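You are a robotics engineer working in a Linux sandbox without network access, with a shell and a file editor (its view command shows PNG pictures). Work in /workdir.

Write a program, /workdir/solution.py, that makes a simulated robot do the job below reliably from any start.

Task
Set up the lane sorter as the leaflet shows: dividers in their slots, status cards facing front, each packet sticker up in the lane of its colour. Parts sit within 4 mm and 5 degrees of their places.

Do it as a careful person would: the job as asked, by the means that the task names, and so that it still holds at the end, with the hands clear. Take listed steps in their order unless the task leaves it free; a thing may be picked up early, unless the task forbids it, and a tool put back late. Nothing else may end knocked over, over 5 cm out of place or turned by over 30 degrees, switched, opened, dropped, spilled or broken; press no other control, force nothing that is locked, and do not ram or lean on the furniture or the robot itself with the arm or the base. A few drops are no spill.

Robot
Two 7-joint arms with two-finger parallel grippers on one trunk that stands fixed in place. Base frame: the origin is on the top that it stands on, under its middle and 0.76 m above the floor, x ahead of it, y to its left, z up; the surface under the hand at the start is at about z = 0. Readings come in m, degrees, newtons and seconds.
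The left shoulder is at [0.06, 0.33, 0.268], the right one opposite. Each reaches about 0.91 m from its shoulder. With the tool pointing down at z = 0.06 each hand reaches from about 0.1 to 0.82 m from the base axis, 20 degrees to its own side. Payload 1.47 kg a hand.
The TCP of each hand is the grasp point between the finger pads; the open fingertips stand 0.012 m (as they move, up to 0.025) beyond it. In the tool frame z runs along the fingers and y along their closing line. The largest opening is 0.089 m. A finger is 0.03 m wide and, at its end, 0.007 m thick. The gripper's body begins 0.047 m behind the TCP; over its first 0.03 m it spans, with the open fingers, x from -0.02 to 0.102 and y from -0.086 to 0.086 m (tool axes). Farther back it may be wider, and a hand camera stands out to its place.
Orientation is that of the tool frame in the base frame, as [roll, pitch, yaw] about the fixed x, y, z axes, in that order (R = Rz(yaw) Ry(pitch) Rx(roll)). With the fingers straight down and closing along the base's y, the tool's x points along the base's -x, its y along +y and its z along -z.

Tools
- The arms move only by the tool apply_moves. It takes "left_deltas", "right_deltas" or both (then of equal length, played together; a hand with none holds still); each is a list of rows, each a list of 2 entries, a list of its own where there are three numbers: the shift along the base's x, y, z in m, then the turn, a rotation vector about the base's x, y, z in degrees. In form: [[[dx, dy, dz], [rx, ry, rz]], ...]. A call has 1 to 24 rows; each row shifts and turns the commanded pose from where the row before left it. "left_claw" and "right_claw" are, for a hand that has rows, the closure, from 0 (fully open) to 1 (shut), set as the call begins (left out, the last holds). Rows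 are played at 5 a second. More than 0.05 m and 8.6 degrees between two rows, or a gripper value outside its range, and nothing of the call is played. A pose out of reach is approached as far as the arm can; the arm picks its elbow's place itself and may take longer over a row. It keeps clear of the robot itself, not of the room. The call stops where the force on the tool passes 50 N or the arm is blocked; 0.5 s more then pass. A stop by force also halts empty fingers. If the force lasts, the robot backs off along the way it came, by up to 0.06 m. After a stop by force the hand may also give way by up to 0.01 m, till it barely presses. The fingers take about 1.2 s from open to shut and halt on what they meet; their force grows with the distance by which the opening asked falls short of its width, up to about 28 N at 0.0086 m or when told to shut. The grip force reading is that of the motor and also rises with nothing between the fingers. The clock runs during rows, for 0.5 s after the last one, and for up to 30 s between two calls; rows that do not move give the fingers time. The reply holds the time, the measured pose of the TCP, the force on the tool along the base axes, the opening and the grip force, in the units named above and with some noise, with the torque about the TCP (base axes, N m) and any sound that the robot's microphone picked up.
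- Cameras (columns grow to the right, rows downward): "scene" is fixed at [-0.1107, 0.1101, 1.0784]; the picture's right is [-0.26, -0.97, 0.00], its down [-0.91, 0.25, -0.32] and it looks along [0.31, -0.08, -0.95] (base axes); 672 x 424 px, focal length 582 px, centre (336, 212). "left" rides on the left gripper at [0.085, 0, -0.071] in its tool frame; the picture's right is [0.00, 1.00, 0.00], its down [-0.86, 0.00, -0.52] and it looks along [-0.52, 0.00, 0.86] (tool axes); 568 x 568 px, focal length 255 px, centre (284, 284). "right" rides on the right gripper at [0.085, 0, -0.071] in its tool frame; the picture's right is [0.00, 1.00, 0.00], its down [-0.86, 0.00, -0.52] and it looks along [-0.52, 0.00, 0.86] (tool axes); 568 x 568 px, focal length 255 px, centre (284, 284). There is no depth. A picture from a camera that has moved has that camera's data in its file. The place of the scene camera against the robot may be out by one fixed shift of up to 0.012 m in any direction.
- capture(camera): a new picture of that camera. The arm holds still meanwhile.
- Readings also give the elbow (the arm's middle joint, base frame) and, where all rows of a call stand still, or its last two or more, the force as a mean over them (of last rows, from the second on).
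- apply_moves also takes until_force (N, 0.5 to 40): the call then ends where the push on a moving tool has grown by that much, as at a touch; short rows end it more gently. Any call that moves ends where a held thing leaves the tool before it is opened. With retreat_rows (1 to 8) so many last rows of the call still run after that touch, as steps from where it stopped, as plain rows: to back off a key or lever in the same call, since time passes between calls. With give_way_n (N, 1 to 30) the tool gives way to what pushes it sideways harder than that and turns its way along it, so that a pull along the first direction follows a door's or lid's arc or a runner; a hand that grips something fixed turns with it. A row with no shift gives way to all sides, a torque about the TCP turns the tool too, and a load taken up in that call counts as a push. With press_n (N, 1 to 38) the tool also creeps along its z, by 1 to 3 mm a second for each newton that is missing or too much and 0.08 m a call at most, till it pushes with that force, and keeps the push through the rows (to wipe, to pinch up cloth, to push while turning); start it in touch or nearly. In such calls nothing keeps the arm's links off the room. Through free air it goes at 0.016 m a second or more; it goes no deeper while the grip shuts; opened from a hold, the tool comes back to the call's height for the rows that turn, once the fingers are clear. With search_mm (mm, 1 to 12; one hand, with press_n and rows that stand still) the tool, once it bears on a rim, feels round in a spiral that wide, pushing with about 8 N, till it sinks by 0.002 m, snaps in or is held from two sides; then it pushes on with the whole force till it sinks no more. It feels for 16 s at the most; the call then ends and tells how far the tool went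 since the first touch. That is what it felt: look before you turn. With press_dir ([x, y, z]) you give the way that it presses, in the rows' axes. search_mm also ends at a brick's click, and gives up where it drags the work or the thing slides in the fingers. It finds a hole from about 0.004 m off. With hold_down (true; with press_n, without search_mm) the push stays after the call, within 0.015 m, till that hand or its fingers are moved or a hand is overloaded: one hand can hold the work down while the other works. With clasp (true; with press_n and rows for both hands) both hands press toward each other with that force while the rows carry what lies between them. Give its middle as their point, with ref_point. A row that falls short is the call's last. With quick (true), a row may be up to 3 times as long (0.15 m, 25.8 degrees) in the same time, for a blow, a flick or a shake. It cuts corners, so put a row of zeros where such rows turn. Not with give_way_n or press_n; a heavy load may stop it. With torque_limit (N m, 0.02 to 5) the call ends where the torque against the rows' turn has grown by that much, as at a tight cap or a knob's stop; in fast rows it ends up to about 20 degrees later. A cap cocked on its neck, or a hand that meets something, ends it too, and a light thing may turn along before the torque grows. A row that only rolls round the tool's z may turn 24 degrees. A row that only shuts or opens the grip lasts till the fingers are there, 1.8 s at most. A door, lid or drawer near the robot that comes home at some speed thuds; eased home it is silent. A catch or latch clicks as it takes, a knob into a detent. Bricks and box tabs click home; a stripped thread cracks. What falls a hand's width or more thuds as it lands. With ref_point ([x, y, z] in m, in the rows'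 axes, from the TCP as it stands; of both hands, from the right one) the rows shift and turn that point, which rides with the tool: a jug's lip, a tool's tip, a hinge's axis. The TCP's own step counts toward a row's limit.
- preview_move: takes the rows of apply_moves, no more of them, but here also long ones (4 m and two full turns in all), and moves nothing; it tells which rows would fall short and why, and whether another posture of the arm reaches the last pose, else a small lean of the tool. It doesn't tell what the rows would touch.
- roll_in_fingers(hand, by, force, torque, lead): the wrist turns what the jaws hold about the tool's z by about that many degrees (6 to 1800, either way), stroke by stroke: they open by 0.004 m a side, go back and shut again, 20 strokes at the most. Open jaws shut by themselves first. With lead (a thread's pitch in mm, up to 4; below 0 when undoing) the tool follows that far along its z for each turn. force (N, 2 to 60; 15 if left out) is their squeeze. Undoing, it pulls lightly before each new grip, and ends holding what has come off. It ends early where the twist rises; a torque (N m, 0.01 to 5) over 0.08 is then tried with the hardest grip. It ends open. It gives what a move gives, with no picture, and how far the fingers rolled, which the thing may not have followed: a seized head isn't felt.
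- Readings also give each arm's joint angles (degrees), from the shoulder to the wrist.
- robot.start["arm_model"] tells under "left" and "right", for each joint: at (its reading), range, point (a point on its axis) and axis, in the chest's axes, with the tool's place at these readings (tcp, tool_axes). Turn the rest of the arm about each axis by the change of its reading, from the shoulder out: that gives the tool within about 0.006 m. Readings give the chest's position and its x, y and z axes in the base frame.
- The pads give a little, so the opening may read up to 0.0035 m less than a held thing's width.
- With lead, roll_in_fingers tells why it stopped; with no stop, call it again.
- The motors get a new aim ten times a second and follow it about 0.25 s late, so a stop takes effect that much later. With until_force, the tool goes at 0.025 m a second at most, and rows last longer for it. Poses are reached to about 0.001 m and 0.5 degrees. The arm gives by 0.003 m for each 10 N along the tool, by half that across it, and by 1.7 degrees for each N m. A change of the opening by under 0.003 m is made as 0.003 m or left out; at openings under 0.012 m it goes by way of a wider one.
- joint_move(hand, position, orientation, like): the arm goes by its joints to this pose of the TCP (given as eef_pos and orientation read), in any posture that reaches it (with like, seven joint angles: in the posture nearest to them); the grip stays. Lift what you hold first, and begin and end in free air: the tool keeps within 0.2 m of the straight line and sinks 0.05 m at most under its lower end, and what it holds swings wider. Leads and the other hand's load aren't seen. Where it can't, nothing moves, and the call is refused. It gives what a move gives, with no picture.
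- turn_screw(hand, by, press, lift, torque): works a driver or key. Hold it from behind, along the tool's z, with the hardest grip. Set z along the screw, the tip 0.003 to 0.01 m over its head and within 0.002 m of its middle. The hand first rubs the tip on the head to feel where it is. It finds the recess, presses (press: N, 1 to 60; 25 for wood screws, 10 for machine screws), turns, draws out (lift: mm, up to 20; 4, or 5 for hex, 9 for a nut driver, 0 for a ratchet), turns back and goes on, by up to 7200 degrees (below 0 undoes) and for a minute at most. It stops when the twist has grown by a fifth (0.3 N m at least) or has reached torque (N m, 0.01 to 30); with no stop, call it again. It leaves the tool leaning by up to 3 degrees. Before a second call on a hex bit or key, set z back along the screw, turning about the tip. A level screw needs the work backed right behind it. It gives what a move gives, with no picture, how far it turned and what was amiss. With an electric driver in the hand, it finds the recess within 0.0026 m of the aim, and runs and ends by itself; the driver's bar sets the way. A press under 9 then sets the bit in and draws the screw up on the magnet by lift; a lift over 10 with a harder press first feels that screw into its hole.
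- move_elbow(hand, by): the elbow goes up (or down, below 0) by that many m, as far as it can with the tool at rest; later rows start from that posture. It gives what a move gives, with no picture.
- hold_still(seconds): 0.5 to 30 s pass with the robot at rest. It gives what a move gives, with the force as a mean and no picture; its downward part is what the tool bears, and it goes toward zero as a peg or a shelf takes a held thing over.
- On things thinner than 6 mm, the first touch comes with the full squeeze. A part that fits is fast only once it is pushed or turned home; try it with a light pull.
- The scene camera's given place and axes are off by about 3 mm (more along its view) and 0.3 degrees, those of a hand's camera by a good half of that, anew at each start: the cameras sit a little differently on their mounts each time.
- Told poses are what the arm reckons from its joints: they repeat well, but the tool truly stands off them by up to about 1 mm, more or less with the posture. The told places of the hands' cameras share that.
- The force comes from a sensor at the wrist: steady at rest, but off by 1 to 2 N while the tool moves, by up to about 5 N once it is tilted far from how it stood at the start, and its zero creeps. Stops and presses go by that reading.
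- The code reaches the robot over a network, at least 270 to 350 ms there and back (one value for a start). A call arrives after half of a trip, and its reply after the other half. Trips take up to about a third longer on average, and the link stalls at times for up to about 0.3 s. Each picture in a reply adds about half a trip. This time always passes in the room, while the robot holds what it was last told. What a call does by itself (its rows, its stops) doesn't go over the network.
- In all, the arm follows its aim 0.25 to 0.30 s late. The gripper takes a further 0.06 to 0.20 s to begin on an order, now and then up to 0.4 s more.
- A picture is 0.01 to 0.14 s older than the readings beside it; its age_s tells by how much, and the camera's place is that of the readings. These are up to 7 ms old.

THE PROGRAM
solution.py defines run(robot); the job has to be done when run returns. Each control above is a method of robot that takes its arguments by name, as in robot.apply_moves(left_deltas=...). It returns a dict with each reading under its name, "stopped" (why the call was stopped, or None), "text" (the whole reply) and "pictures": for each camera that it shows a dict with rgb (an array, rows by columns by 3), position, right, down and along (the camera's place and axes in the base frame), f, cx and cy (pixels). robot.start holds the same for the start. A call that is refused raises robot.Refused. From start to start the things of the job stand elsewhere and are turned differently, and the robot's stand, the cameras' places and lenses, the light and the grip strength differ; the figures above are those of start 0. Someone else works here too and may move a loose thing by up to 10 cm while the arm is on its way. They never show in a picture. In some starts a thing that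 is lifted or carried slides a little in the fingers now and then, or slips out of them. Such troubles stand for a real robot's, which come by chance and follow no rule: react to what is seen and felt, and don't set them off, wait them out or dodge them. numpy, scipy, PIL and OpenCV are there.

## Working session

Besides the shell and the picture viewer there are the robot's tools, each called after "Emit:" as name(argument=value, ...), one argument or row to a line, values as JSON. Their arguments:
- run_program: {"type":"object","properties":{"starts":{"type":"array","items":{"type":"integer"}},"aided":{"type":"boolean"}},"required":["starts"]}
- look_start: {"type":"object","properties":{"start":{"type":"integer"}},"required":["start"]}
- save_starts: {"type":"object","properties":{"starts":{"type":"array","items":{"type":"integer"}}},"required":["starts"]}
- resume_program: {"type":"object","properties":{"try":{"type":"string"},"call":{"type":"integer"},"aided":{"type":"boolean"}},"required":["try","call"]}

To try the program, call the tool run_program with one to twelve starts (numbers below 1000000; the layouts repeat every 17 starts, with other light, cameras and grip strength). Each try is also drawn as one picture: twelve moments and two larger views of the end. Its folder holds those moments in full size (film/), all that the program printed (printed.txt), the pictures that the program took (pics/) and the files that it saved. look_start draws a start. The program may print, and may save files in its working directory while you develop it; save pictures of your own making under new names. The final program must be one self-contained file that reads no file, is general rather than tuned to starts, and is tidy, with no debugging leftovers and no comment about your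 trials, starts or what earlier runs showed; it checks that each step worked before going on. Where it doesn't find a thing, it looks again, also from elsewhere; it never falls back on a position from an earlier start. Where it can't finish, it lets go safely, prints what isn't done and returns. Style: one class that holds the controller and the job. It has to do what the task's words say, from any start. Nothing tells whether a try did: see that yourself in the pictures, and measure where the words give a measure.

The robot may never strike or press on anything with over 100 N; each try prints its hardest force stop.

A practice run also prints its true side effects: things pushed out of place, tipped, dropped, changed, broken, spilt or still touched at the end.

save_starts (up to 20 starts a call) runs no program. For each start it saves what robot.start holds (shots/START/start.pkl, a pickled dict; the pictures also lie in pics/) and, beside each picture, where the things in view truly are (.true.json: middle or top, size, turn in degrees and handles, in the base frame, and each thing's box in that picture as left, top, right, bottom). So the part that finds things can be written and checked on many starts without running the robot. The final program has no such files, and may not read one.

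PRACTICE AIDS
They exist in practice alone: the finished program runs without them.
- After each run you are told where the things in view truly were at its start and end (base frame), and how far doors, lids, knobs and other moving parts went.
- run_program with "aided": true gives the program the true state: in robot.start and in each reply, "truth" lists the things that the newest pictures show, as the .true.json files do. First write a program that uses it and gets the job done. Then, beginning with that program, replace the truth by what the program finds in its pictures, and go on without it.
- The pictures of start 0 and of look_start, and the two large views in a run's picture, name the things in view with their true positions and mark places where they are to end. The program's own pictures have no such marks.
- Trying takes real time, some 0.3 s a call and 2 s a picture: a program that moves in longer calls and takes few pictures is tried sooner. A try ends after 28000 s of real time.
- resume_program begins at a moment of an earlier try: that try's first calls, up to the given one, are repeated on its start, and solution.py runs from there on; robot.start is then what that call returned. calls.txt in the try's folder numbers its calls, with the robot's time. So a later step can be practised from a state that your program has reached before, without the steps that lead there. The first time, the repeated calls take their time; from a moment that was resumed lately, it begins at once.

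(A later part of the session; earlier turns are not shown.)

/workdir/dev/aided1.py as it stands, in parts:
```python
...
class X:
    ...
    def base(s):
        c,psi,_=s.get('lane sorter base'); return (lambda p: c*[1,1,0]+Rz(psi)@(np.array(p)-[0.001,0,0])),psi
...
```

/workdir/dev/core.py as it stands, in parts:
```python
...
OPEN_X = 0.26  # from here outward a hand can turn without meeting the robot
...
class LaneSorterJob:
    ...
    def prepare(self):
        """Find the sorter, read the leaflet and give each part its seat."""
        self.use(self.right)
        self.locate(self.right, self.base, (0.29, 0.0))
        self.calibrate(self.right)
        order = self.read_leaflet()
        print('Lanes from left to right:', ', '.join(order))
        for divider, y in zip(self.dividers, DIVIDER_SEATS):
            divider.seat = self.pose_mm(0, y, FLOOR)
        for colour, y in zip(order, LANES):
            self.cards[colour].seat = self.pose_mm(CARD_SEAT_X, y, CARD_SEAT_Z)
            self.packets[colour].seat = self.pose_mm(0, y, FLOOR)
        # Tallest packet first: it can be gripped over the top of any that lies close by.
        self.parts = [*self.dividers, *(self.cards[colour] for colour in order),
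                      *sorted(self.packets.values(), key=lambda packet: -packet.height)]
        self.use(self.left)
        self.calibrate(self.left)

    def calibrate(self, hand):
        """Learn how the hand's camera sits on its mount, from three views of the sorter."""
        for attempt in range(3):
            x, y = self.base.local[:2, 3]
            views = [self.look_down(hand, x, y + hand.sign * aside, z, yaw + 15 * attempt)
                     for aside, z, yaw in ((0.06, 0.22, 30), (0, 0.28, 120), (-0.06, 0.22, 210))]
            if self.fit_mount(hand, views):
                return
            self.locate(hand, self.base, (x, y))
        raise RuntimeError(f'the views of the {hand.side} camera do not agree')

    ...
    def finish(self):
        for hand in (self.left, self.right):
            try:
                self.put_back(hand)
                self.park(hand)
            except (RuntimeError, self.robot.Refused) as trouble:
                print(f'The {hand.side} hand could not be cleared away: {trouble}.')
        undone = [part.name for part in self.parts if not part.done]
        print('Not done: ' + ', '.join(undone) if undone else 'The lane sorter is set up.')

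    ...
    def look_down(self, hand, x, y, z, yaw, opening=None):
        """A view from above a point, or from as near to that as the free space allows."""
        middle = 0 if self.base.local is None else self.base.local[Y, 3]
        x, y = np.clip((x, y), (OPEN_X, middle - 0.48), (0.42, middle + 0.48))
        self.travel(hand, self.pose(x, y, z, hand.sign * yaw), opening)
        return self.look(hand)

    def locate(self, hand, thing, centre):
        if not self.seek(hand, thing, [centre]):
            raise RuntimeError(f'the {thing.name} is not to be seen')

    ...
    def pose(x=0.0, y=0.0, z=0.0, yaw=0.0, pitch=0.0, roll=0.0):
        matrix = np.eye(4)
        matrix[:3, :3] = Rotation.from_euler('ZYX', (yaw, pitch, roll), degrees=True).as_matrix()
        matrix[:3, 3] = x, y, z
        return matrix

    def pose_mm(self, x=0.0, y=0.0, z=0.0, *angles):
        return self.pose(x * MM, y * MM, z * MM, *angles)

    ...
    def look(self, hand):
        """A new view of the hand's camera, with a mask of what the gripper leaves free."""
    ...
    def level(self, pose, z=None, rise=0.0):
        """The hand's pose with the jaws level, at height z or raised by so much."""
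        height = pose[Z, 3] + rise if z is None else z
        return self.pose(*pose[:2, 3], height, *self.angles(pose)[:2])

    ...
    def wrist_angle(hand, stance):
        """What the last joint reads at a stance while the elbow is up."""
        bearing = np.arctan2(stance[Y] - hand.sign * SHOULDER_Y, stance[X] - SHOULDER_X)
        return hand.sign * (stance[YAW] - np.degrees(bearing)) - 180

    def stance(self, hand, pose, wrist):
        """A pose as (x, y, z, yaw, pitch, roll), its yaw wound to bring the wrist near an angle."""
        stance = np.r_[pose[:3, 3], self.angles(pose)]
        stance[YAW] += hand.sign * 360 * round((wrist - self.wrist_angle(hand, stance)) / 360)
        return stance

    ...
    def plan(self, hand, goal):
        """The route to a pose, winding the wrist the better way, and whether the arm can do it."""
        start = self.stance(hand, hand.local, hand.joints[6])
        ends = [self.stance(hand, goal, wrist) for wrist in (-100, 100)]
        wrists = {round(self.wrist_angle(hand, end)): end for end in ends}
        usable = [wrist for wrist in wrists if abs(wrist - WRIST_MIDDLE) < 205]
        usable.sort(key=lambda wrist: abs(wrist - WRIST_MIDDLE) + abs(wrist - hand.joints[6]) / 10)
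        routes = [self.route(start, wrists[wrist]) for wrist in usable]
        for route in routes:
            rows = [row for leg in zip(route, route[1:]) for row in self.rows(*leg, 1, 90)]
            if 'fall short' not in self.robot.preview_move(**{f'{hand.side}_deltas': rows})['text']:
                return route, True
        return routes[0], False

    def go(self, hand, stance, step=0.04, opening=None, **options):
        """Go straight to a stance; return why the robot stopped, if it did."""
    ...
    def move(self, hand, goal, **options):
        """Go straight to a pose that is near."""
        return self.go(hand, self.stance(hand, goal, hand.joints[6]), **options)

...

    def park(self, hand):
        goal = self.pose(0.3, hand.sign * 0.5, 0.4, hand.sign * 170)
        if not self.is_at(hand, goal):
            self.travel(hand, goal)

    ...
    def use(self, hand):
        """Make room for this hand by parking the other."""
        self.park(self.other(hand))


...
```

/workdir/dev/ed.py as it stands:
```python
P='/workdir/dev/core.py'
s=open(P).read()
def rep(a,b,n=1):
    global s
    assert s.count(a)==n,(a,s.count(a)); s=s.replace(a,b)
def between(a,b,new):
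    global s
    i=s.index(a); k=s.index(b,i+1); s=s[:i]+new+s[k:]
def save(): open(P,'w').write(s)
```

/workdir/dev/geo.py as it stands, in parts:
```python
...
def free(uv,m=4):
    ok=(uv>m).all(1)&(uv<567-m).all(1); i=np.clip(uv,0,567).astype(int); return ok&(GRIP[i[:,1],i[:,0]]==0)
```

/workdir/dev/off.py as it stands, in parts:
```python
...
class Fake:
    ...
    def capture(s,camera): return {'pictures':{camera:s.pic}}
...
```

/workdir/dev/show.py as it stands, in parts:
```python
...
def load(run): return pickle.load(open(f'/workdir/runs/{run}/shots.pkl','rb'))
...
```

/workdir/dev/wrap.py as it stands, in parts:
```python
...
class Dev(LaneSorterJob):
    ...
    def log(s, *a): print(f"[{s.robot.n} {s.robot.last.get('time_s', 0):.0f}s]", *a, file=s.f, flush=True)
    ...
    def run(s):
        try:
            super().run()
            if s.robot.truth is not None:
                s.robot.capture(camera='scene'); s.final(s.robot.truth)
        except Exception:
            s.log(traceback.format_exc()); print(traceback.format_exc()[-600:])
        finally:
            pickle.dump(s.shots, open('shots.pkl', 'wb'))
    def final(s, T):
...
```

View /workdir/view/a.png

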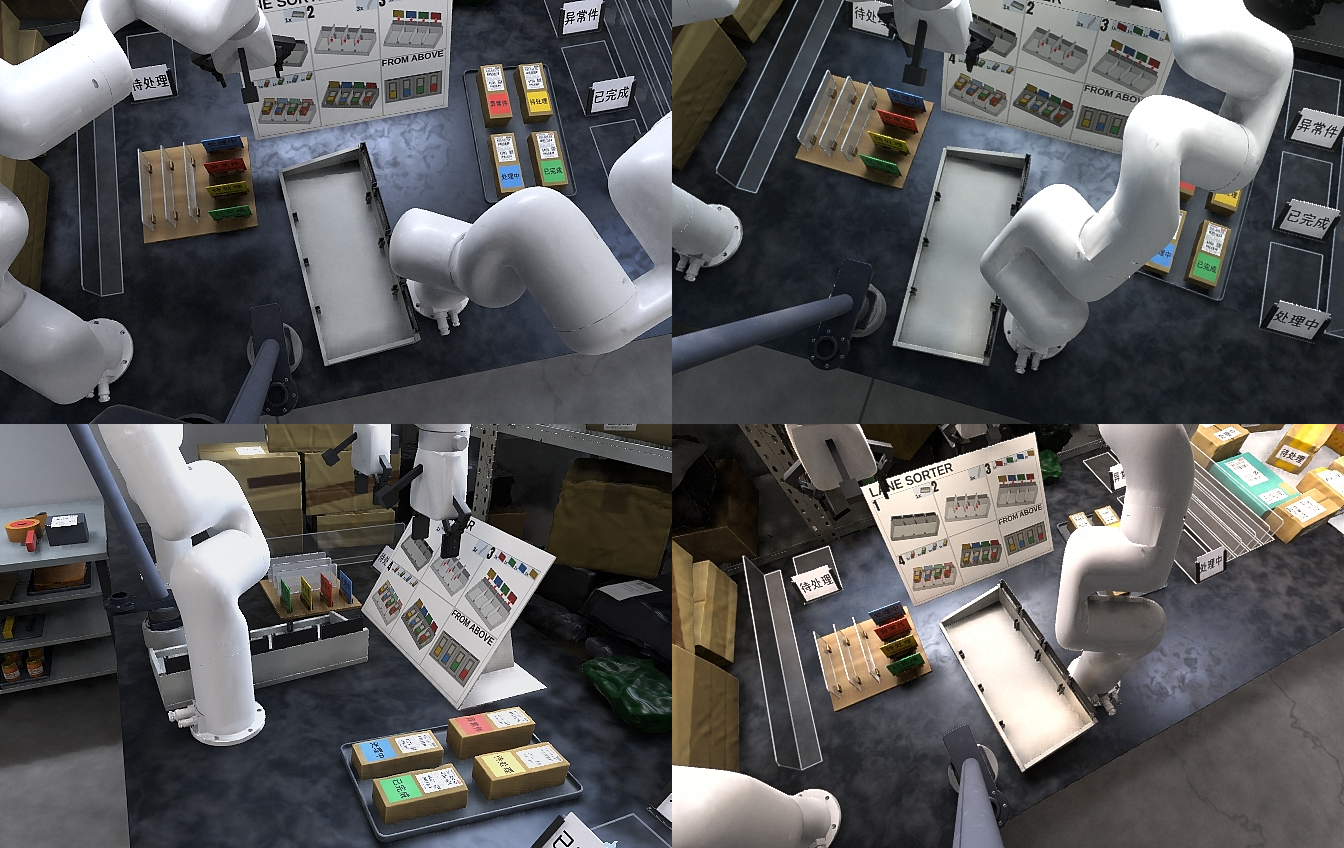

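```bash
cd /workdir; cp dev/core.py dev/core_v7.py; python - <<'E'
import pickle,numpy as np
s=pickle.load(open('shots/44/start.pkl','rb'))
m=s['arm_model']['right']
print(m.keys() if isinstance(m,dict) else type(m))
for side in ('left','right'):
    for j in s['arm_model'][side]['joints']: print(side[0],j)
import json,glob
T={}
for n in (27,44,61,112,129,146):
  for f in glob.glob(f'shots/{n}/pics/*.true.json'):
    t=json.load(open(f)); t=t if isinstance(t,list) else t['things']
    T.update({(x['name'],round(x['centre'][0],2),round(x['centre'][1],2)):x for x in t})
for k,t in list(T.items())[12:]: print(k[0],t['centre'],t.get('size'),t.get('yaw'))
E
cd dev; python - <<'E'
import ed; from ed import *
rep("""        self.use(self.right)
        self.locate(self.right, self.base, (0.29, 0.0))""","""        for hand in (self.left, self.right):
            self.move(hand, self.level(hand.local, max(hand.local[Z, 3], 0.34)))
        self.use(self.right)
        self.locate(self.right, self.base, (0.29, 0.0))""")
save()
E
cat > exp10.py <<'E'

class Exp(Dev):
    def can(s, hand, goal):
        start = s.stance(hand, hand.local, hand.joints[6]); out = []
        for w in {round(s.wrist_angle(hand, s.stance(hand, goal, w))): w for w in (-100, 100)}.items():
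            if abs(w[0] + 15) > 205: continue
            route = s.route(start, s.stance(hand, goal, w[1]))
            rows = [row for leg in zip(route, route[1:]) for row in s.rows(*leg, 1, 90)]
            t = s.robot._r.preview_move(**{f'{hand.side}_deltas': rows})['text']
            out.append(f'{w[0]}: ok' if 'fall short' not in t else f'{w[0]}: n={len(rows)} ' + t[:260].replace('\n', ' '))
        return ' | '.join(out)
    def run(s):
        try:
            s.prepare()
            for c in ('green', 'red'):
                for yaw in (90, 270):
                    for pitch, along in ((0, 0), (15, 0), (-15, 0), (30, 15), (-30, -15), (45, 20), (-45, -20)):
                        g = s.pose_mm(0, 0, 63, yaw) @ s.pose_mm(along, 0, 0, 0, pitch)
                        goal = s.base.local @ s.cards[c].seat @ g
                        s.log('CAN', c, yaw, pitch, (goal[:2, 3] * 1000).round(), (goal[:2, 2] * 100).round(), s.can(s.left, goal))
            for g in s.dividers[0].grips: s.log('CAN div', s.can(s.left, s.base.local @ s.dividers[0].seat @ g))
            s.use(s.right)
            for c in ('green', 'red'):
                p = s.packets[c]
                for a in (0, -0.02, -0.042):
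                    s.log('CAN', c, 'packet', a, s.can(s.right, s.base.local @ p.seat @ s.pose(a) @ p.grips[0]))
        except Exception:
            s.log(traceback.format_exc()); print(traceback.format_exc()[-600:])
        finally:
            pickle.dump(s.shots, open('shots.pkl', 'wb'))


def run(robot):
    Exp(robot).run()
E
cat core.py wrap.py exp10.py > ../solution.py
```

```text
dict_keys(['at', 'range', 'point', 'axis', 'slides', 'tcp', 'tool_axes'])Traceback (most recent call last):
  File "<stdin>", line 6, in <module>
KeyError: 'joints'
```

Emit:
run_program(
  starts=[112],
  aided=true,
)

```text
start 112: the program ran to its end; ended at 9 s after 4 calls; force stops 1, the hardest at 60 N; side effects: carton yellow tape is still touched; picture: runs/047_start112/film.png
truly, at the start (base frame, m): lane sorter base middle [0.157, -0.162, 0.053], turned -176.0 degrees; short lane divider middle [0.355, 0.205, 0.042], turned -92.0 degrees; short lane divider middle [0.354, 0.16, 0.042], turned -92.0 degrees; short lane divider middle [0.353, 0.115, 0.042], turned -92.0 degrees; yellow status card middle [0.326, 0.043, 0.039], turned -92.0 degrees; blue status card middle [0.426, 0.04, 0.039], turned -92.0 degrees; green status card middle [0.276, 0.044, 0.039], turned -92.0 degrees; red status card middle [0.376, 0.041, 0.039], turned -92.0 degrees; yellow-stickered packet middle [0.426, -0.627, 0.024], turned -96.0 degrees; blue-stickered packet middle [0.279, -0.526, 0.02], turned -96.0 degrees; green-stickered packet middle [0.271, -0.611, 0.022], turned -96.0 degrees; red-stickered packet middle [0.435, -0.541, 0.027], turned -96.0 degrees; lane sorter leaflet middle [0.535, -0.235, 0.133], turned -90.0 degrees; packing slip middle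 [0.898, -0.345, 0.117], its own corners [[0.841, -0.315, 0.114], [0.841, -0.375, 0.114], [0.955, -0.375, 0.117], [0.955, -0.315, 0.117]], 100% lying open; crumpled green bag middle [0.74, -0.534, 0.03], turned -104.0 degrees; divider rack middle [0.352, 0.11, 0.014], turned -92.0 degrees
truly, at the end (base frame, m): lane sorter base middle [0.157, -0.162, 0.053], turned -176.0 degrees; short lane divider middle [0.355, 0.205, 0.042], turned -92.0 degrees; short lane divider middle [0.354, 0.16, 0.042], turned -92.0 degrees; short lane divider middle [0.353, 0.115, 0.042], turned -92.0 degrees; yellow status card middle [0.326, 0.043, 0.039], turned -92.0 degrees; blue status card middle [0.426, 0.04, 0.039], turned -92.0 degrees; green status card middle [0.276, 0.044, 0.039], turned -92.0 degrees; red status card middle [0.376, 0.041, 0.039], turned -92.0 degrees; yellow-stickered packet middle [0.426, -0.627, 0.024], turned -96.0 degrees; blue-stickered packet middle [0.279, -0.526, 0.02], turned -96.0 degrees; green-stickered packet middle [0.271, -0.611, 0.022], turned -96.0 degrees; red-stickered packet middle [0.435, -0.541, 0.027], turned -96.0 degrees; big yellow-taped carton middle [0.552, 0.547, 0.387], turned -102.0 degrees; tall carton middle [0.317, 0.545, 0.143], turned -97.0 degrees; lane sorter leaflet middle [0.535, -0.235, 0.133], turned -90.0 degrees; packing slip middle [0.898, -0.345, 0.117], its own corners [[0.841, -0.315, 0.114], [0.841, -0.375, 0.114], [0.955, -0.375, 0.117], [0.955, -0.315, 0.117]], 100% lying open
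Traceback (most recent call last):
  File "solution.py", line 1623, in run
    s.prepare()
    ~~~~~~~~~^^
  File "solution.py", line 119, in prepare
    self.use(self.right)
    ~~~~~~~~^^^^^^^^^^^^
  File "solution.py", line 1495, in use
    self.park(self.other(hand))
    ~~~~~~~~~^^^^^^^^^^^^^^^^^^
  File "solution.py", line 1488, in park
    self.travel(hand, goal)
    ~~~~~~~~~~~^^^^^^^^^^^^
  File "solution.py", line 1462, in travel
    raise RuntimeError(f'the {hand.side} arm met something on its way')
RuntimeError: the left arm met something on its way
```

```bash
cd /workdir; cat runs/047_start112/log.txt | head -5 | cut -c1-220; python - <<'E'
import pickle,numpy as np
s=pickle.load(open('shots/44/start.pkl','rb'))
for side in ('left','right'):
    print({k:v for k,v in s['arm_model'][side].items() if k!='tool_axes'})
import json,glob
T={}
for n in (27,44,61,112,129,146):
  for f in glob.glob(f'shots/{n}/pics/*.true.json'):
    t=json.load(open(f)); t=t if isinstance(t,list) else t['things']
    T.update({(x['name'],round(x['centre'][0],2),round(x['centre'][1],2)):x for x in t})
for k,t in list(T.items())[12:]: print(k[0],t['centre'],t.get('size'),t.get('yaw'))
E
```

```text
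[1 1s]  go l [460. -50. 340.   0.   0.   0.] off [-0.2  0.1 -0.2] gap 88.9 F [0.1 0.3 0. ] q [  36   15   10   79   -2   85 -135] ez 0.54 [15 24]  
[2 3s]  go r [ 665. -329.  340.   -0.    0.    0.] off [-0.4 -0.3 -0.2] gap 88.9 F [ 0.  -0.1 -0.1] q [ -30   38   56   58  -31   97 -165] ez 0.48 [ 26 -39]  
[4 8s]  go l [300. 500. 400. 170.   0.   0.] off [  30.  -108.3  -10. ] gap 88.9 F [ 0.8 -1.6  1. ] q [  0 -38  -6 123  -7  95 -48] ez 0.53 [-7 33] stopped in row 20 (left hand): the force on the tool passed its limit  
[4 8s] Traceback (most recent call last):
  File "solution.py", line 1623, in run
{'at': [39.05, 15.49, 5.04, 96.62, -1.4, 67.96, -135.51], 'range': [[-175.0, 175.0], [-116.0, 118.0], [-175.0, 175.0], [-3.0, 181.0], [-175.0, 175.0], [-95.0, 178.0], [-175.0, 175.0]], 'point': [[0.06, 0.33, 0.0], [0.06, 0.33, 0.0], [0.1208, 0.2807, 0.2824], [0.157, 0.2454, 0.2684], [0.4057, 0.0041, 0.2117], [0.4057, 0.0041, 0.2117], [0.4599, -0.0492, 0.1146]], 'axis': [[0.0, 0.0, -1.0], [0.63, 0.7766, 0.0], [-0.2074, 0.1682, -0.9637], [0.6933, 0.7202, -0.0235], [-0.6616, 0.6491, 0.3754], [0.7001, 0.7141, -0.0008], [0.0007, 0.0004, 1.0]], 'slides': [False, False, False, False, False, False, False], 'tcp': [0.4598, -0.0492, -0.0352]}
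{'at': [-28.25, -17.58, -39.74, 129.88, -12.41, 64.37, 118.8], 'range': [[-175.0, 175.0], [-116.0, 118.0], [-175.0, 175.0], [-3.0, 181.0], [-175.0, 175.0], [-95.0, 178.0], [-175.0, 175.0]], 'point': [[0.06, -0.33, 0.0], [0.06, -0.33, 0.0], [-0.018, -0.2881, 0.2794], [0.0001, -0.3359, 0.2915], [0.1499, -0.6432, 0.2115], [0.1499, -0.6432, 0.2115], [0.1864, -0.7098, 0.1144]], 'axis': [[0.0, 0.0, 1.0], [0.4733, 0.8809, 0.0], [-0.2661, 0.143, 0.9533], [0.9008, 0.3889, 0.1931], [0.4339, -0.7901, -0.433], [0.8764, 0.4817, -0.0007], [-0.0008, 0.0001, -1.0]], 'slides': [False, False, False, False, False, False, False], 'tcp': [0.1863, -0.7098, -0.0354]}
packing slip [0.898, -0.345, 0.117] None None
crumpled green bag [0.74, -0.534, 0.03] [0.19, 0.112, 0.06] -104.0
rolled grey bag [0.838, -0.225, 0.005] [0.156, 0.05, 0.066] -79.0
battered carton [0.993, -0.173, 0.218] [0.228, 0.272, 0.19] -49.0
green-stickered packet [0.271, -0.611, 0.022] [0.054, 0.12, 0.035] -96.0
status card [0.188, -0.785, 0.033] [0.09, 0.068, 0.001] -90.0
in-progress sign stand [0.249, -0.785, 0.026] [0.104, 0.176, 0.052] -90.0
status card [0.388, -0.785, 0.033] [0.09, 0.068, 0.001] -90.0
divider rack [0.352, 0.11, 0.014] [0.23, 0.2, 0.027] -92.0
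status card [0.602, 0.179, 0.033] [0.09, 0.068, 0.001] -91.0
pending sign stand [0.663, 0.178, 0.026] [0.104, 0.176, 0.052] -91.0
```

View /workdir/runs/047_start112/film.png

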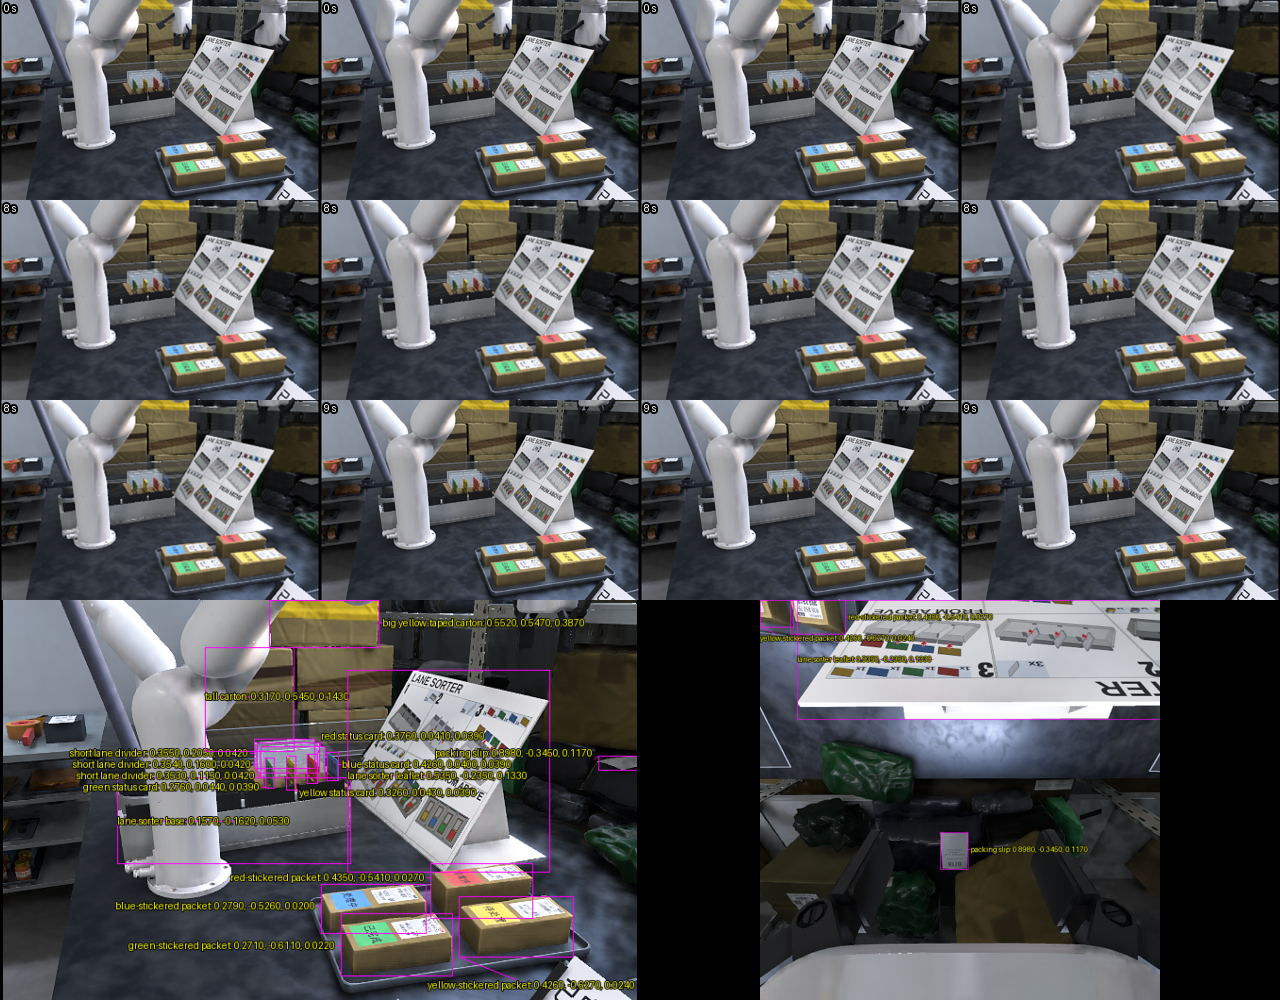

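```bash
cd /workdir/dev; python - <<'E'
import ed; from ed import *
rep("""        goal = self.pose(0.3, hand.sign * 0.5, 0.4, hand.sign * 170)
""","""        goal = self.pose(0.3, self.side_limit(hand), 0.4, hand.sign * 170)
""")
rep("""    def park(self, hand):""","""    def side_limit(self, hand):
        \"\"\"How far (y) to a hand's own side the air over the table is free.\"\"\"
        if self.base.local is None:
            return hand.sign * 0.3
        return self.base.local[Y, 3] + hand.sign * 0.45

    def park(self, hand):""")
rep("""        middle = 0 if self.base.local is None else self.base.local[Y, 3]
        x, y = np.clip((x, y), (OPEN_X, middle - 0.48), (0.42, middle + 0.48))
""","""        x = np.clip(x, OPEN_X, 0.42)
        y = np.clip(y, self.side_limit(self.right), self.side_limit(self.left))
""")
rep("""        self.calibrate(self.right)
        order""","""        self.calibrate(self.right)
        order""")
rep("""        self.use(self.left)
        self.calibrate(self.left)""","""        self.calibrate(self.left)""")
rep("""from three views of the sorter.\"\"\"
""","""from three views of the sorter.\"\"\"
        self.use(hand)
""")
save()
E
cat > exp10.py <<'E'

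class Exp(Dev):
    def can(s, hand, goal):
        start = s.stance(hand, hand.local, hand.joints[6]); out = []
        for w in {round(s.wrist_angle(hand, s.stance(hand, goal, w))): w for w in (-100, 100)}.items():
            if abs(w[0] + 15) > 205: continue
            route = s.route(start, s.stance(hand, goal, w[1]))
            rows = [row for leg in zip(route, route[1:]) for row in s.rows(*leg, 1, 90)]
            t = s.robot._r.preview_move(**{f'{hand.side}_deltas': rows})['text']
            out.append(f'{w[0]}: ok' if 'fall short' not in t else f'{w[0]}: n={len(rows)} ' + t[:460].replace('\n', ' '))
        return ' | '.join(out)
    def run(s):
        try:
            s.prepare()
            for g in s.dividers[0].grips: s.log('CAN div', s.can(s.left, s.base.local @ s.dividers[0].seat @ g))
            for park in (None, (0.06, -0.78, 0.4, -260)):
              if park:
                s.go(s.right, s.stance(s.right, s.pose(0.3, -0.7, 0.4, -220), 0)); s.go(s.right, s.stance(s.right, s.pose(*park), 0))
              s.robot.capture(camera='scene'); s.look(s.left)
              for c in ('blue', 'green', 'red'):
                for yaw in (90, 270):
                    for pitch, along in ((0, 0), (15, 0), (-15, 0), (30, 15), (-30, -15), (45, 20), (-45, -20)):
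                        g = s.pose_mm(0, 0, 63, yaw) @ s.pose_mm(along, 0, 0, 0, pitch)
                        goal = s.base.local @ s.cards[c].seat @ g
                        if goal[X, Z] * (1 if c != 'red' else -1) < -0.01: continue
                        s.log('CAN', c, yaw, pitch, (goal[:2, 3] * 1000).round(), s.can(s.left, goal))
            s.go(s.right, s.stance(s.right, s.pose(0.3, -0.7, 0.4, -220), 0))
            s.use(s.right)
            for c in ('green', 'red'):
                p = s.packets[c]
                for a in (0, -0.02, -0.042):
                    s.log('CAN', c, 'packet', a, s.can(s.right, s.base.local @ p.seat @ s.pose(a) @ p.grips[0]))
        except Exception:
            s.log(traceback.format_exc()); print(traceback.format_exc()[-600:])
        finally:
            pickle.dump(s.shots, open('shots.pkl', 'wb'))


def run(robot):
    Exp(robot).run()
E
cat core.py wrap.py exp10.py > ../solution.py
```

```text
(no output)
```

Emit:
run_program(
  starts=[44],
  aided=true,
)

```text
start 44: the program ran to its end; ended at 125 s after 115 calls; force stops 0; side effects: none; picture: runs/048_start44/film.png
truly, at the start (base frame, m): lane sorter base middle [0.157, -0.162, 0.053], turned -176.0 degrees; short lane divider middle [0.355, 0.205, 0.042], turned -92.0 degrees; short lane divider middle [0.354, 0.16, 0.042], turned -92.0 degrees; short lane divider middle [0.353, 0.115, 0.042], turned -92.0 degrees; yellow status card middle [0.326, 0.043, 0.039], turned -92.0 degrees; blue status card middle [0.426, 0.04, 0.039], turned -92.0 degrees; green status card middle [0.276, 0.044, 0.039], turned -92.0 degrees; red status card middle [0.376, 0.041, 0.039], turned -92.0 degrees; yellow-stickered packet middle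 [0.426, -0.627, 0.024], turned -96.0 degrees; blue-stickered packet middle [0.279, -0.526, 0.02], turned -96.0 degrees; green-stickered packet middle [0.271, -0.611, 0.022], turned -96.0 degrees; red-stickered packet middle [0.435, -0.541, 0.027], turned -96.0 degrees; status card middle [0.188, -0.785, 0.033], turned -90.0 degrees; in-progress sign stand middle [0.249, -0.785, 0.026], turned -90.0 degrees; lane sorter leaflet middle [0.535, -0.235, 0.133], turned -90.0 degrees; status card middle [0.388, -0.785, 0.033], turned -90.0 degrees
truly, at the end (base frame, m): lane sorter base middle [0.157, -0.162, 0.053], turned -176.0 degrees; short lane divider middle [0.355, 0.205, 0.042], turned -92.0 degrees; short lane divider middle [0.354, 0.16, 0.042], turned -92.0 degrees; short lane divider middle [0.353, 0.115, 0.042], turned -92.0 degrees; yellow status card middle [0.326, 0.043, 0.039], turned -92.0 degrees; blue status card middle [0.426, 0.04, 0.039], turned -92.0 degrees; green status card middle [0.276, 0.044, 0.039], turned -92.0 degrees; red status card middle [0.376, 0.041, 0.039], turned -92.0 degrees; yellow-stickered packet middle [0.426, -0.627, 0.024], turned -96.0 degrees; blue-stickered packet middle [0.279, -0.526, 0.02], turned -96.0 degrees; green-stickered packet middle [0.271, -0.611, 0.022], turned -96.0 degrees; red-stickered packet middle [0.435, -0.541, 0.027], turned -96.0 degrees; tall carton middle [0.317, 0.545, 0.143], turned -97.0 degrees; status card middle [0.388, -0.785, 0.033], turned -90.0 degrees; status card middle [0.188, -0.785, 0.033], turned -90.0 degrees; left end divider middle [0.445, 0.294, 0.045], turned -91.0 degrees
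Lanes from left to right: yellow, blue, green, red
```

```bash
cd /workdir; f=$(ls -d runs/*start44 | tail -1); grep -E "go |mount|PREV|posture|<" $f/log.txt | sed 's/  */ /g' | cut -c1-150; grep CAN $f/log.txt | head -14 | cut -c1-600 | tail -5
```

```text
[1 1s] go l [460. -49. 340. 0. 0. 0.] off [-0.4 0. -0.1] gap 88.8 F [-0.1 0.1 -0.3] q [ 38 15 6 79 -2 86 -136] ez 0.54 [15 24] 
[2 3s] go r [ 186. -710. 340. -360. 0. 0.] off [-0.3 0.6 0.1] gap 88.8 F [0.2 0.1 0.1] q [-29 -20 -36 114 -11 82 119] ez 0.56 [ 0 -32] 
[4 9s] go l [300. 300. 400. 170. 0. 0.] off [-0.7 0.5 -0.4] gap 88.8 F [ 0.2 -0.1 -0.1] q [ 7 -43 0 124 0 99 -2] ez 0.52 [-10 35] 
[6 10s] go r [ 260. -710. 340. -360. 0. 0.] off [ 0.4 -0.2 0. ] gap 88.8 F [0.1 0. 0.1] q [-25 -12 -33 109 -6 81 123] ez 0.56 [ 3 -34] 
[8 21s] go r [290. 0. 340. -20. 0. 0.] off [ 0.7 -0.3 -0.5] gap 88.8 F [-0.2 -0.3 0. ] q [ 86 -16 -26 114 -7 82 -98] ez 0.56 [ 8 -36] 
[10 22s] < search False
[12 28s] go r [ 290. 0. 300. -110. 0. 0.] off [-0.2 0.5 -0.1] gap 88.8 F [ 0. -0.1 -0.1] q [ 74 -15 -16 120 -4 75 -11] ez 0.56 [ 6 -36] 
[14 29s] < search True
[16 32s] go l [300. 291. 400. 170. 0. 0.] off [-0.2 -0.2 0.3] gap 88.8 F [ 0.1 0.1 -0.1] q [ 8 -42 1 124 0 99 -2] ez 0.52 [-9 35] 
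[18 36s] go r [ 260. -219. 220. -30. 0. 0.] off [-0.1 0.2 0.3] gap 88.8 F [ 0.2 0. -0.1] q [ 74 -63 -34 156 -30 84 -89] ez 0.44 [ 2 -56] 
[22 41s] go r [ 260. -159. 280. -120. 0. 0.] off [0.4 0.9 0.9] gap 88.8 F [ 0.4 -0.3 0.1] q [ 56 -44 -11 144 -8 80 -11] ez 0.51 [ -2 -47] 
[26 47s] go r [ 260. -99. 220. -210. 0. 0.] off [ 0.1 0.2 -0.1] gap 88.8 F [ 0.1 -0.1 -0.2] q [ 36 -33 12 148 7 65 73] ez 0.54 [ -4 -38] 
[28 48s] mount [-0.32, 0.77, -0.28, 0.0, -0.09, -0.27]
[31 57s] go r [ 297. -211. 320. 0. -20. 0.] off [ 1.6 -0.3 0.6] gap 88.8 F [ 0.1 -0.1 0.1] q [ 77 -65 -21 148 -38 87 -115] ez 0.44 [ 2 -57] 
[33 58s] < search True
[33 58s] < read_leaflet ('yellow', 'blue', 'green', 'red')
[35 65s] go r [ 300. -611. 400. -170. 0. 0.] off [ 0.3 -1.8 -0.5] gap 88.8 F [-0.2 0.2 -0.4] q [ 25 -37 -49 106 -27 99 -32] ez 0.52 [ -6 -42] 
[37 70s] go l [ 260. -101. 220. 30. 0. 0.] off [-0.2 0.1 -0.5] gap 88.8 F [0.2 0.1 0.1] q [ 47 2 18 116 0 62 -84] ez 0.56 [ 8 27] 
[41 76s] go l [ 260. -161. 280. 120. 0. 0.] off [-0.2 0.3 -0.2] gap 88.8 F [ 0.3 0.4 -0.5] q [52 11 17 95 -4 75 10] ez 0.55 [11 23] 
[45 82s] go l [ 260. -221. 220. 210. 0. 0.] off [ 0.1 0.3 -0.2] gap 88.8 F [ 0.2 0.2 -0.3] q [ 63 23 9 88 -4 69 102] ez 0.52 [12 18] 
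[47 83s] mount [2.68, 0.13, 1.35, 0.0, -0.01, -0.03]
[47 83s] CAN div -176: n=6 left hand would fall short: row 6 (row 6: the arm would meet the other arm; short by 0.14 m and 0.0 degrees; another postur
[47 83s] CAN div 4: n=4 left hand would fall short: row 3, 4 (row 3: the arm would meet the other arm; short by 0.043 m and 0.0 degrees; no clear post
[50 87s] CAN green 90 0 [ 114. -250.] -92: n=5 left hand would fall short: row 4, 5 (row 4: the arm would meet the other arm; short by 0.082 m and 0.0
[50 87s] CAN green 90 15 [ 114. -250.] -92: n=5 left hand would fall short: row 4, 5 (row 4: the arm would meet the other arm; short by 0.042 m and 0.
[50 87s] CAN green 90 30 [ 129. -249.] -93: n=5 left hand would fall short: row 4, 5 (row 4: the arm would meet the other arm; short by 0.004 m and 0.
[50 87s] CAN green 90 45 [ 134. -248.] -94: n=5 left hand would fall short: row 5 (row 5: the arm would meet the other arm; short by 0.074 m and 0.0 d
[50 87s] CAN green 270 0 [ 114. -250.] 88: n=3 left hand would fall short: row 2, 3 (row 2: the arm would meet the other arm; short by 0.03 m and 0.0 
[50 87s] CAN green 270 -15 [ 114. -250.] 88: n=3 left hand would fall short: row 2, 3 (row 2: the arm would meet the other arm; short by 0.02 m and 0.
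[50 87s] CAN green 270 -30 [ 129. -249.] 87: n=3 left hand would fall short: row 2, 3 (row 2: the arm would meet the other arm; short by 0.004 m and 0
[50 87s] CAN green 270 -45 [ 134. -248.] 86: n=3 left hand would fall short: row 3 (row 3: the arm would meet the other arm; short by 0.074 m and 0.0 
[50 87s] CAN red 90 0 [ 20. -256.] -82: n=5 left hand would fall short: row 4, 5 (row 4: the arm would meet the other arm; short by 0.179 m and 0.0 de
[50 87s] CAN red 90 -15 [ 20. -256.] -82: n=5 left hand would fall short: row 4, 5 (row 4: the arm would meet the other arm; short by 0.212 m and 0.0 
[50 87s] CAN red 90 -30 [ 5. -257.] -81: n=5 left hand would fall short: row 4, 5 (row 4: the arm would meet the other arm; short by 0.23 m and 0.0 de
[50 87s] CAN red 90 -45 [ -0. -257.] -80: n=5 left hand would fall short: row 2, 3, 4, 5 (row 2: the arm is stretched; short by 0.009 m and 46.0 degre
[50 87s] CAN red 270 0 [ 20. -256.] 98: n=3 left hand would fall short: row 2, 3 (row 2: the arm would meet the other arm; short by 0.126 m and 0.0 de
[50 87s] CAN red 270 15 [ 20. -256.] 98: n=3 left hand would fall short: row 2, 3 (row 2: the arm would meet the other arm; short by 0.156 m and 0.0 d
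[50 87s] CAN red 270 30 [ 5. -257.] 99: n=3 left hand would fall short: row 2, 3 (row 2: the arm would meet the other arm; short by 0.199 m and 0.0 de
[50 87s] CAN red 270 45 [ -0. -257.] 100: n=3 left hand would fall short: row 2, 3 (row 2: the arm would meet the other arm; short by 0.254 m and 0.0 
[51 100s] go r [ 300. -700. 400. -220. 0. 0.] off [0.6 0.1 0.6] gap 88.8 F [-0.1 0.1 0.2] q [ 22 -17 -66 94 -16 93 -4] ez 0.55 [ 1 -40] 
[52 103s] go r [ 60. -780. 400. -260. 0. 0.] off [-1.1 0.6 0.2] gap 88.8 F [-0.2 -0.1 0.2] q [ 2 -26 -71 92 -25 96 10] ez 0.54 [ -5 -38] 
[55 105s] CAN blue 90 0 [ 209. -243.] -101: n=5 left hand would fall short: row 5 (row 5: the arm would meet the other arm; short by 0.081 m and 0.0 d
[55 105s] CAN green 90 0 [ 114. -250.] -92: n=5 left hand would fall short: row 4, 5 (row 4: the arm would meet the other arm; short by 0.1 m and 0.0 
[55 105s] CAN green 90 15 [ 114. -250.] -92: n=5 left hand would fall short: row 4, 5 (row 4: the arm would meet the other arm; short by 0.061 m and 0
[55 105s] CAN green 90 30 [ 129. -249.] -93: n=5 left hand would fall short: row 4, 5 (row 4: the arm would meet the other arm; short by 0.01 m and 0.
[55 105s] CAN green 90 45 [ 134. -248.] -94: n=5 left hand would fall short: row 5 (row 5: the arm would meet the other arm; short by 0.068 m and 0.0 
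[55 105s] CAN green 270 0 [ 114. -250.] 88: n=3 left hand would fall short: row 2, 3 (row 2: the arm would meet the other arm; short by 0.049 m and 0.
[55 105s] CAN green 270 -15 [ 114. -250.] 88: n=3 left hand would fall short: row 2, 3 (row 2: the arm would meet the other arm; short by 0.018 m and 
[55 105s] CAN green 270 -30 [ 129. -249.] 87: n=3 left hand would fall short: row 3 (row 3: the arm would meet the other arm; short by 0.082 m and 0.0
[55 105s] CAN green 270 -45 [ 134. -248.] 86: n=3 left hand would fall short: row 3 (row 3: the arm would meet the other arm; short by 0.068 m and 0.0
[55 105s] CAN red 90 0 [ 20. -256.] -82: n=5 left hand would fall short: row 4, 5 (row 4: the arm would meet the other arm; short by 0.197 m and 0.0 d
[55 105s] CAN red 90 -15 [ 20. -256.] -82: n=5 left hand would fall short: row 4, 5 (row 4: the arm would meet the other arm; short by 0.228 m and 0.0
[55 105s] CAN red 90 -30 [ 5. -257.] -81: n=5 left hand would fall short: row 4, 5 (row 4: the arm would meet the other arm; short by 0.249 m and 0.0 
[55 105s] CAN red 90 -45 [ -0. -257.] -80: n=5 left hand would fall short: row 2, 3, 4, 5 (row 2: the arm is stretched; short by 0.009 m and 46.0 degr
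[55 105s] CAN red 270 0 [ 20. -256.] 98: n=3 left hand would fall short: row 2, 3 (row 2: the arm would meet the other arm; short by 0.144 m and 0.0 d
[55 105s] CAN red 270 15 [ 20. -256.] 98: n=3 left hand would fall short: row 2, 3 (row 2: the arm would meet the other arm; short by 0.174 m and 0.0 
[55 105s] CAN red 270 30 [ 5. -257.] 99: n=3 left hand would fall short: row 2, 3 (row 2: the arm would meet the other arm; short by 0.217 m and 0.0 d
[55 105s] CAN red 270 45 [ -0. -257.] 100: n=3 left hand would fall short: row 1, 2, 3 (row 1: the arm would meet the other arm; short by 0.006 m and 
[56 117s] go r [ 300. -700. 400. -220. 0. 0.] off [-0.4 0.2 0.3] gap 88.8 F [-0.3 -0.2 -0.1] q [ 23 -18 -66 94 -17 93 -3] ez 0.55 [ 1 -40] 
[58 122s] go l [300. 288. 400. 170. 0. 0.] off [ 1.1 -1.1 -0.1] gap 88.8 F [ 0.1 0.1 -0.2] q [ 51 -48 -21 123 -16 102 24] ez 0.50 [-4 48] 
[50 87s] CAN blue 270 -45 [ 229. -242.] 77: ok
[50 87s] CAN green 90 0 [ 114. -250.] -92: n=5 left hand would fall short: row 4, 5 (row 4: the arm would meet the other arm; short by 0.082 m and 0.0 degrees; no clear posture reaches the last pose from here)
[50 87s] CAN green 90 15 [ 114. -250.] -92: n=5 left hand would fall short: row 4, 5 (row 4: the arm would meet the other arm; short by 0.042 m and 0.0 degrees; no clear posture reaches the last pose from here)
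[50 87s] CAN green 90 30 [ 129. -249.] -93: n=5 left hand would fall short: row 4, 5 (row 4: the arm would meet the other arm; short by 0.004 m and 0.0 degrees; no clear posture reaches the last pose from here; it does with the tool turned by [-26.0, -2.0, 15.0] degrees about the base axes)
[50 87s] CAN green 90 45 [ 134. -248.] -94: n=5 left hand would fall short: row 5 (row 5: the arm would meet the other arm; short by 0.074 m and 0.0 degrees; no clear posture reaches the last pose from here; it does with the tool turned by [-11.0, -1.0, 11.0] degrees about the base axes)
```

```bash
cd /workdir; ls; ls dev; ls runs | tail -20; wc -l dev/core.py
```

```text
dev
pics
runs
shots
solution.py
start0
view
aided1.py
ba.pkl
ba_base.py
ba_views.pkl
build.sh
chk.py
core.py
core_v1.py
core_v2.py
core_v3.py
core_v4.py
core_v5.py
core_v6.py
core_v7.py
dl.sh
drop1.py
drop2.py
drop3.py
drop4.py
ed.py
exp10.py
explib.py
fal2.py
fal3.py
fal4.py
fal5.py
fall.py
geo.py
hold.py
l2.sh
leaf.py
lg.sh
lk.py
mk.sh
mk3.sh
mk4.sh
mk5.sh
mont.py
moves.py
mt.py
off.py
prn.py
rel.py
res.py
rp.py
rs.sh
show.py
slips.py
sum.py
t1.py
t2.py
t3.py
t4.py
t5.py
t6.py
t62.py
t7.py
t8.py
tri.py
virt.py
wrap.py
042_start14
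043_start11
043_start12
043_start14
043_start6
044_start100
044_start101
044_start102
044_start103
044_start104
044_start105
044_start106
044_start107
044_start108
044_start109
044_start110
044_start111
045_start112
047_start112
048_start44
1505 dev/core.py
```

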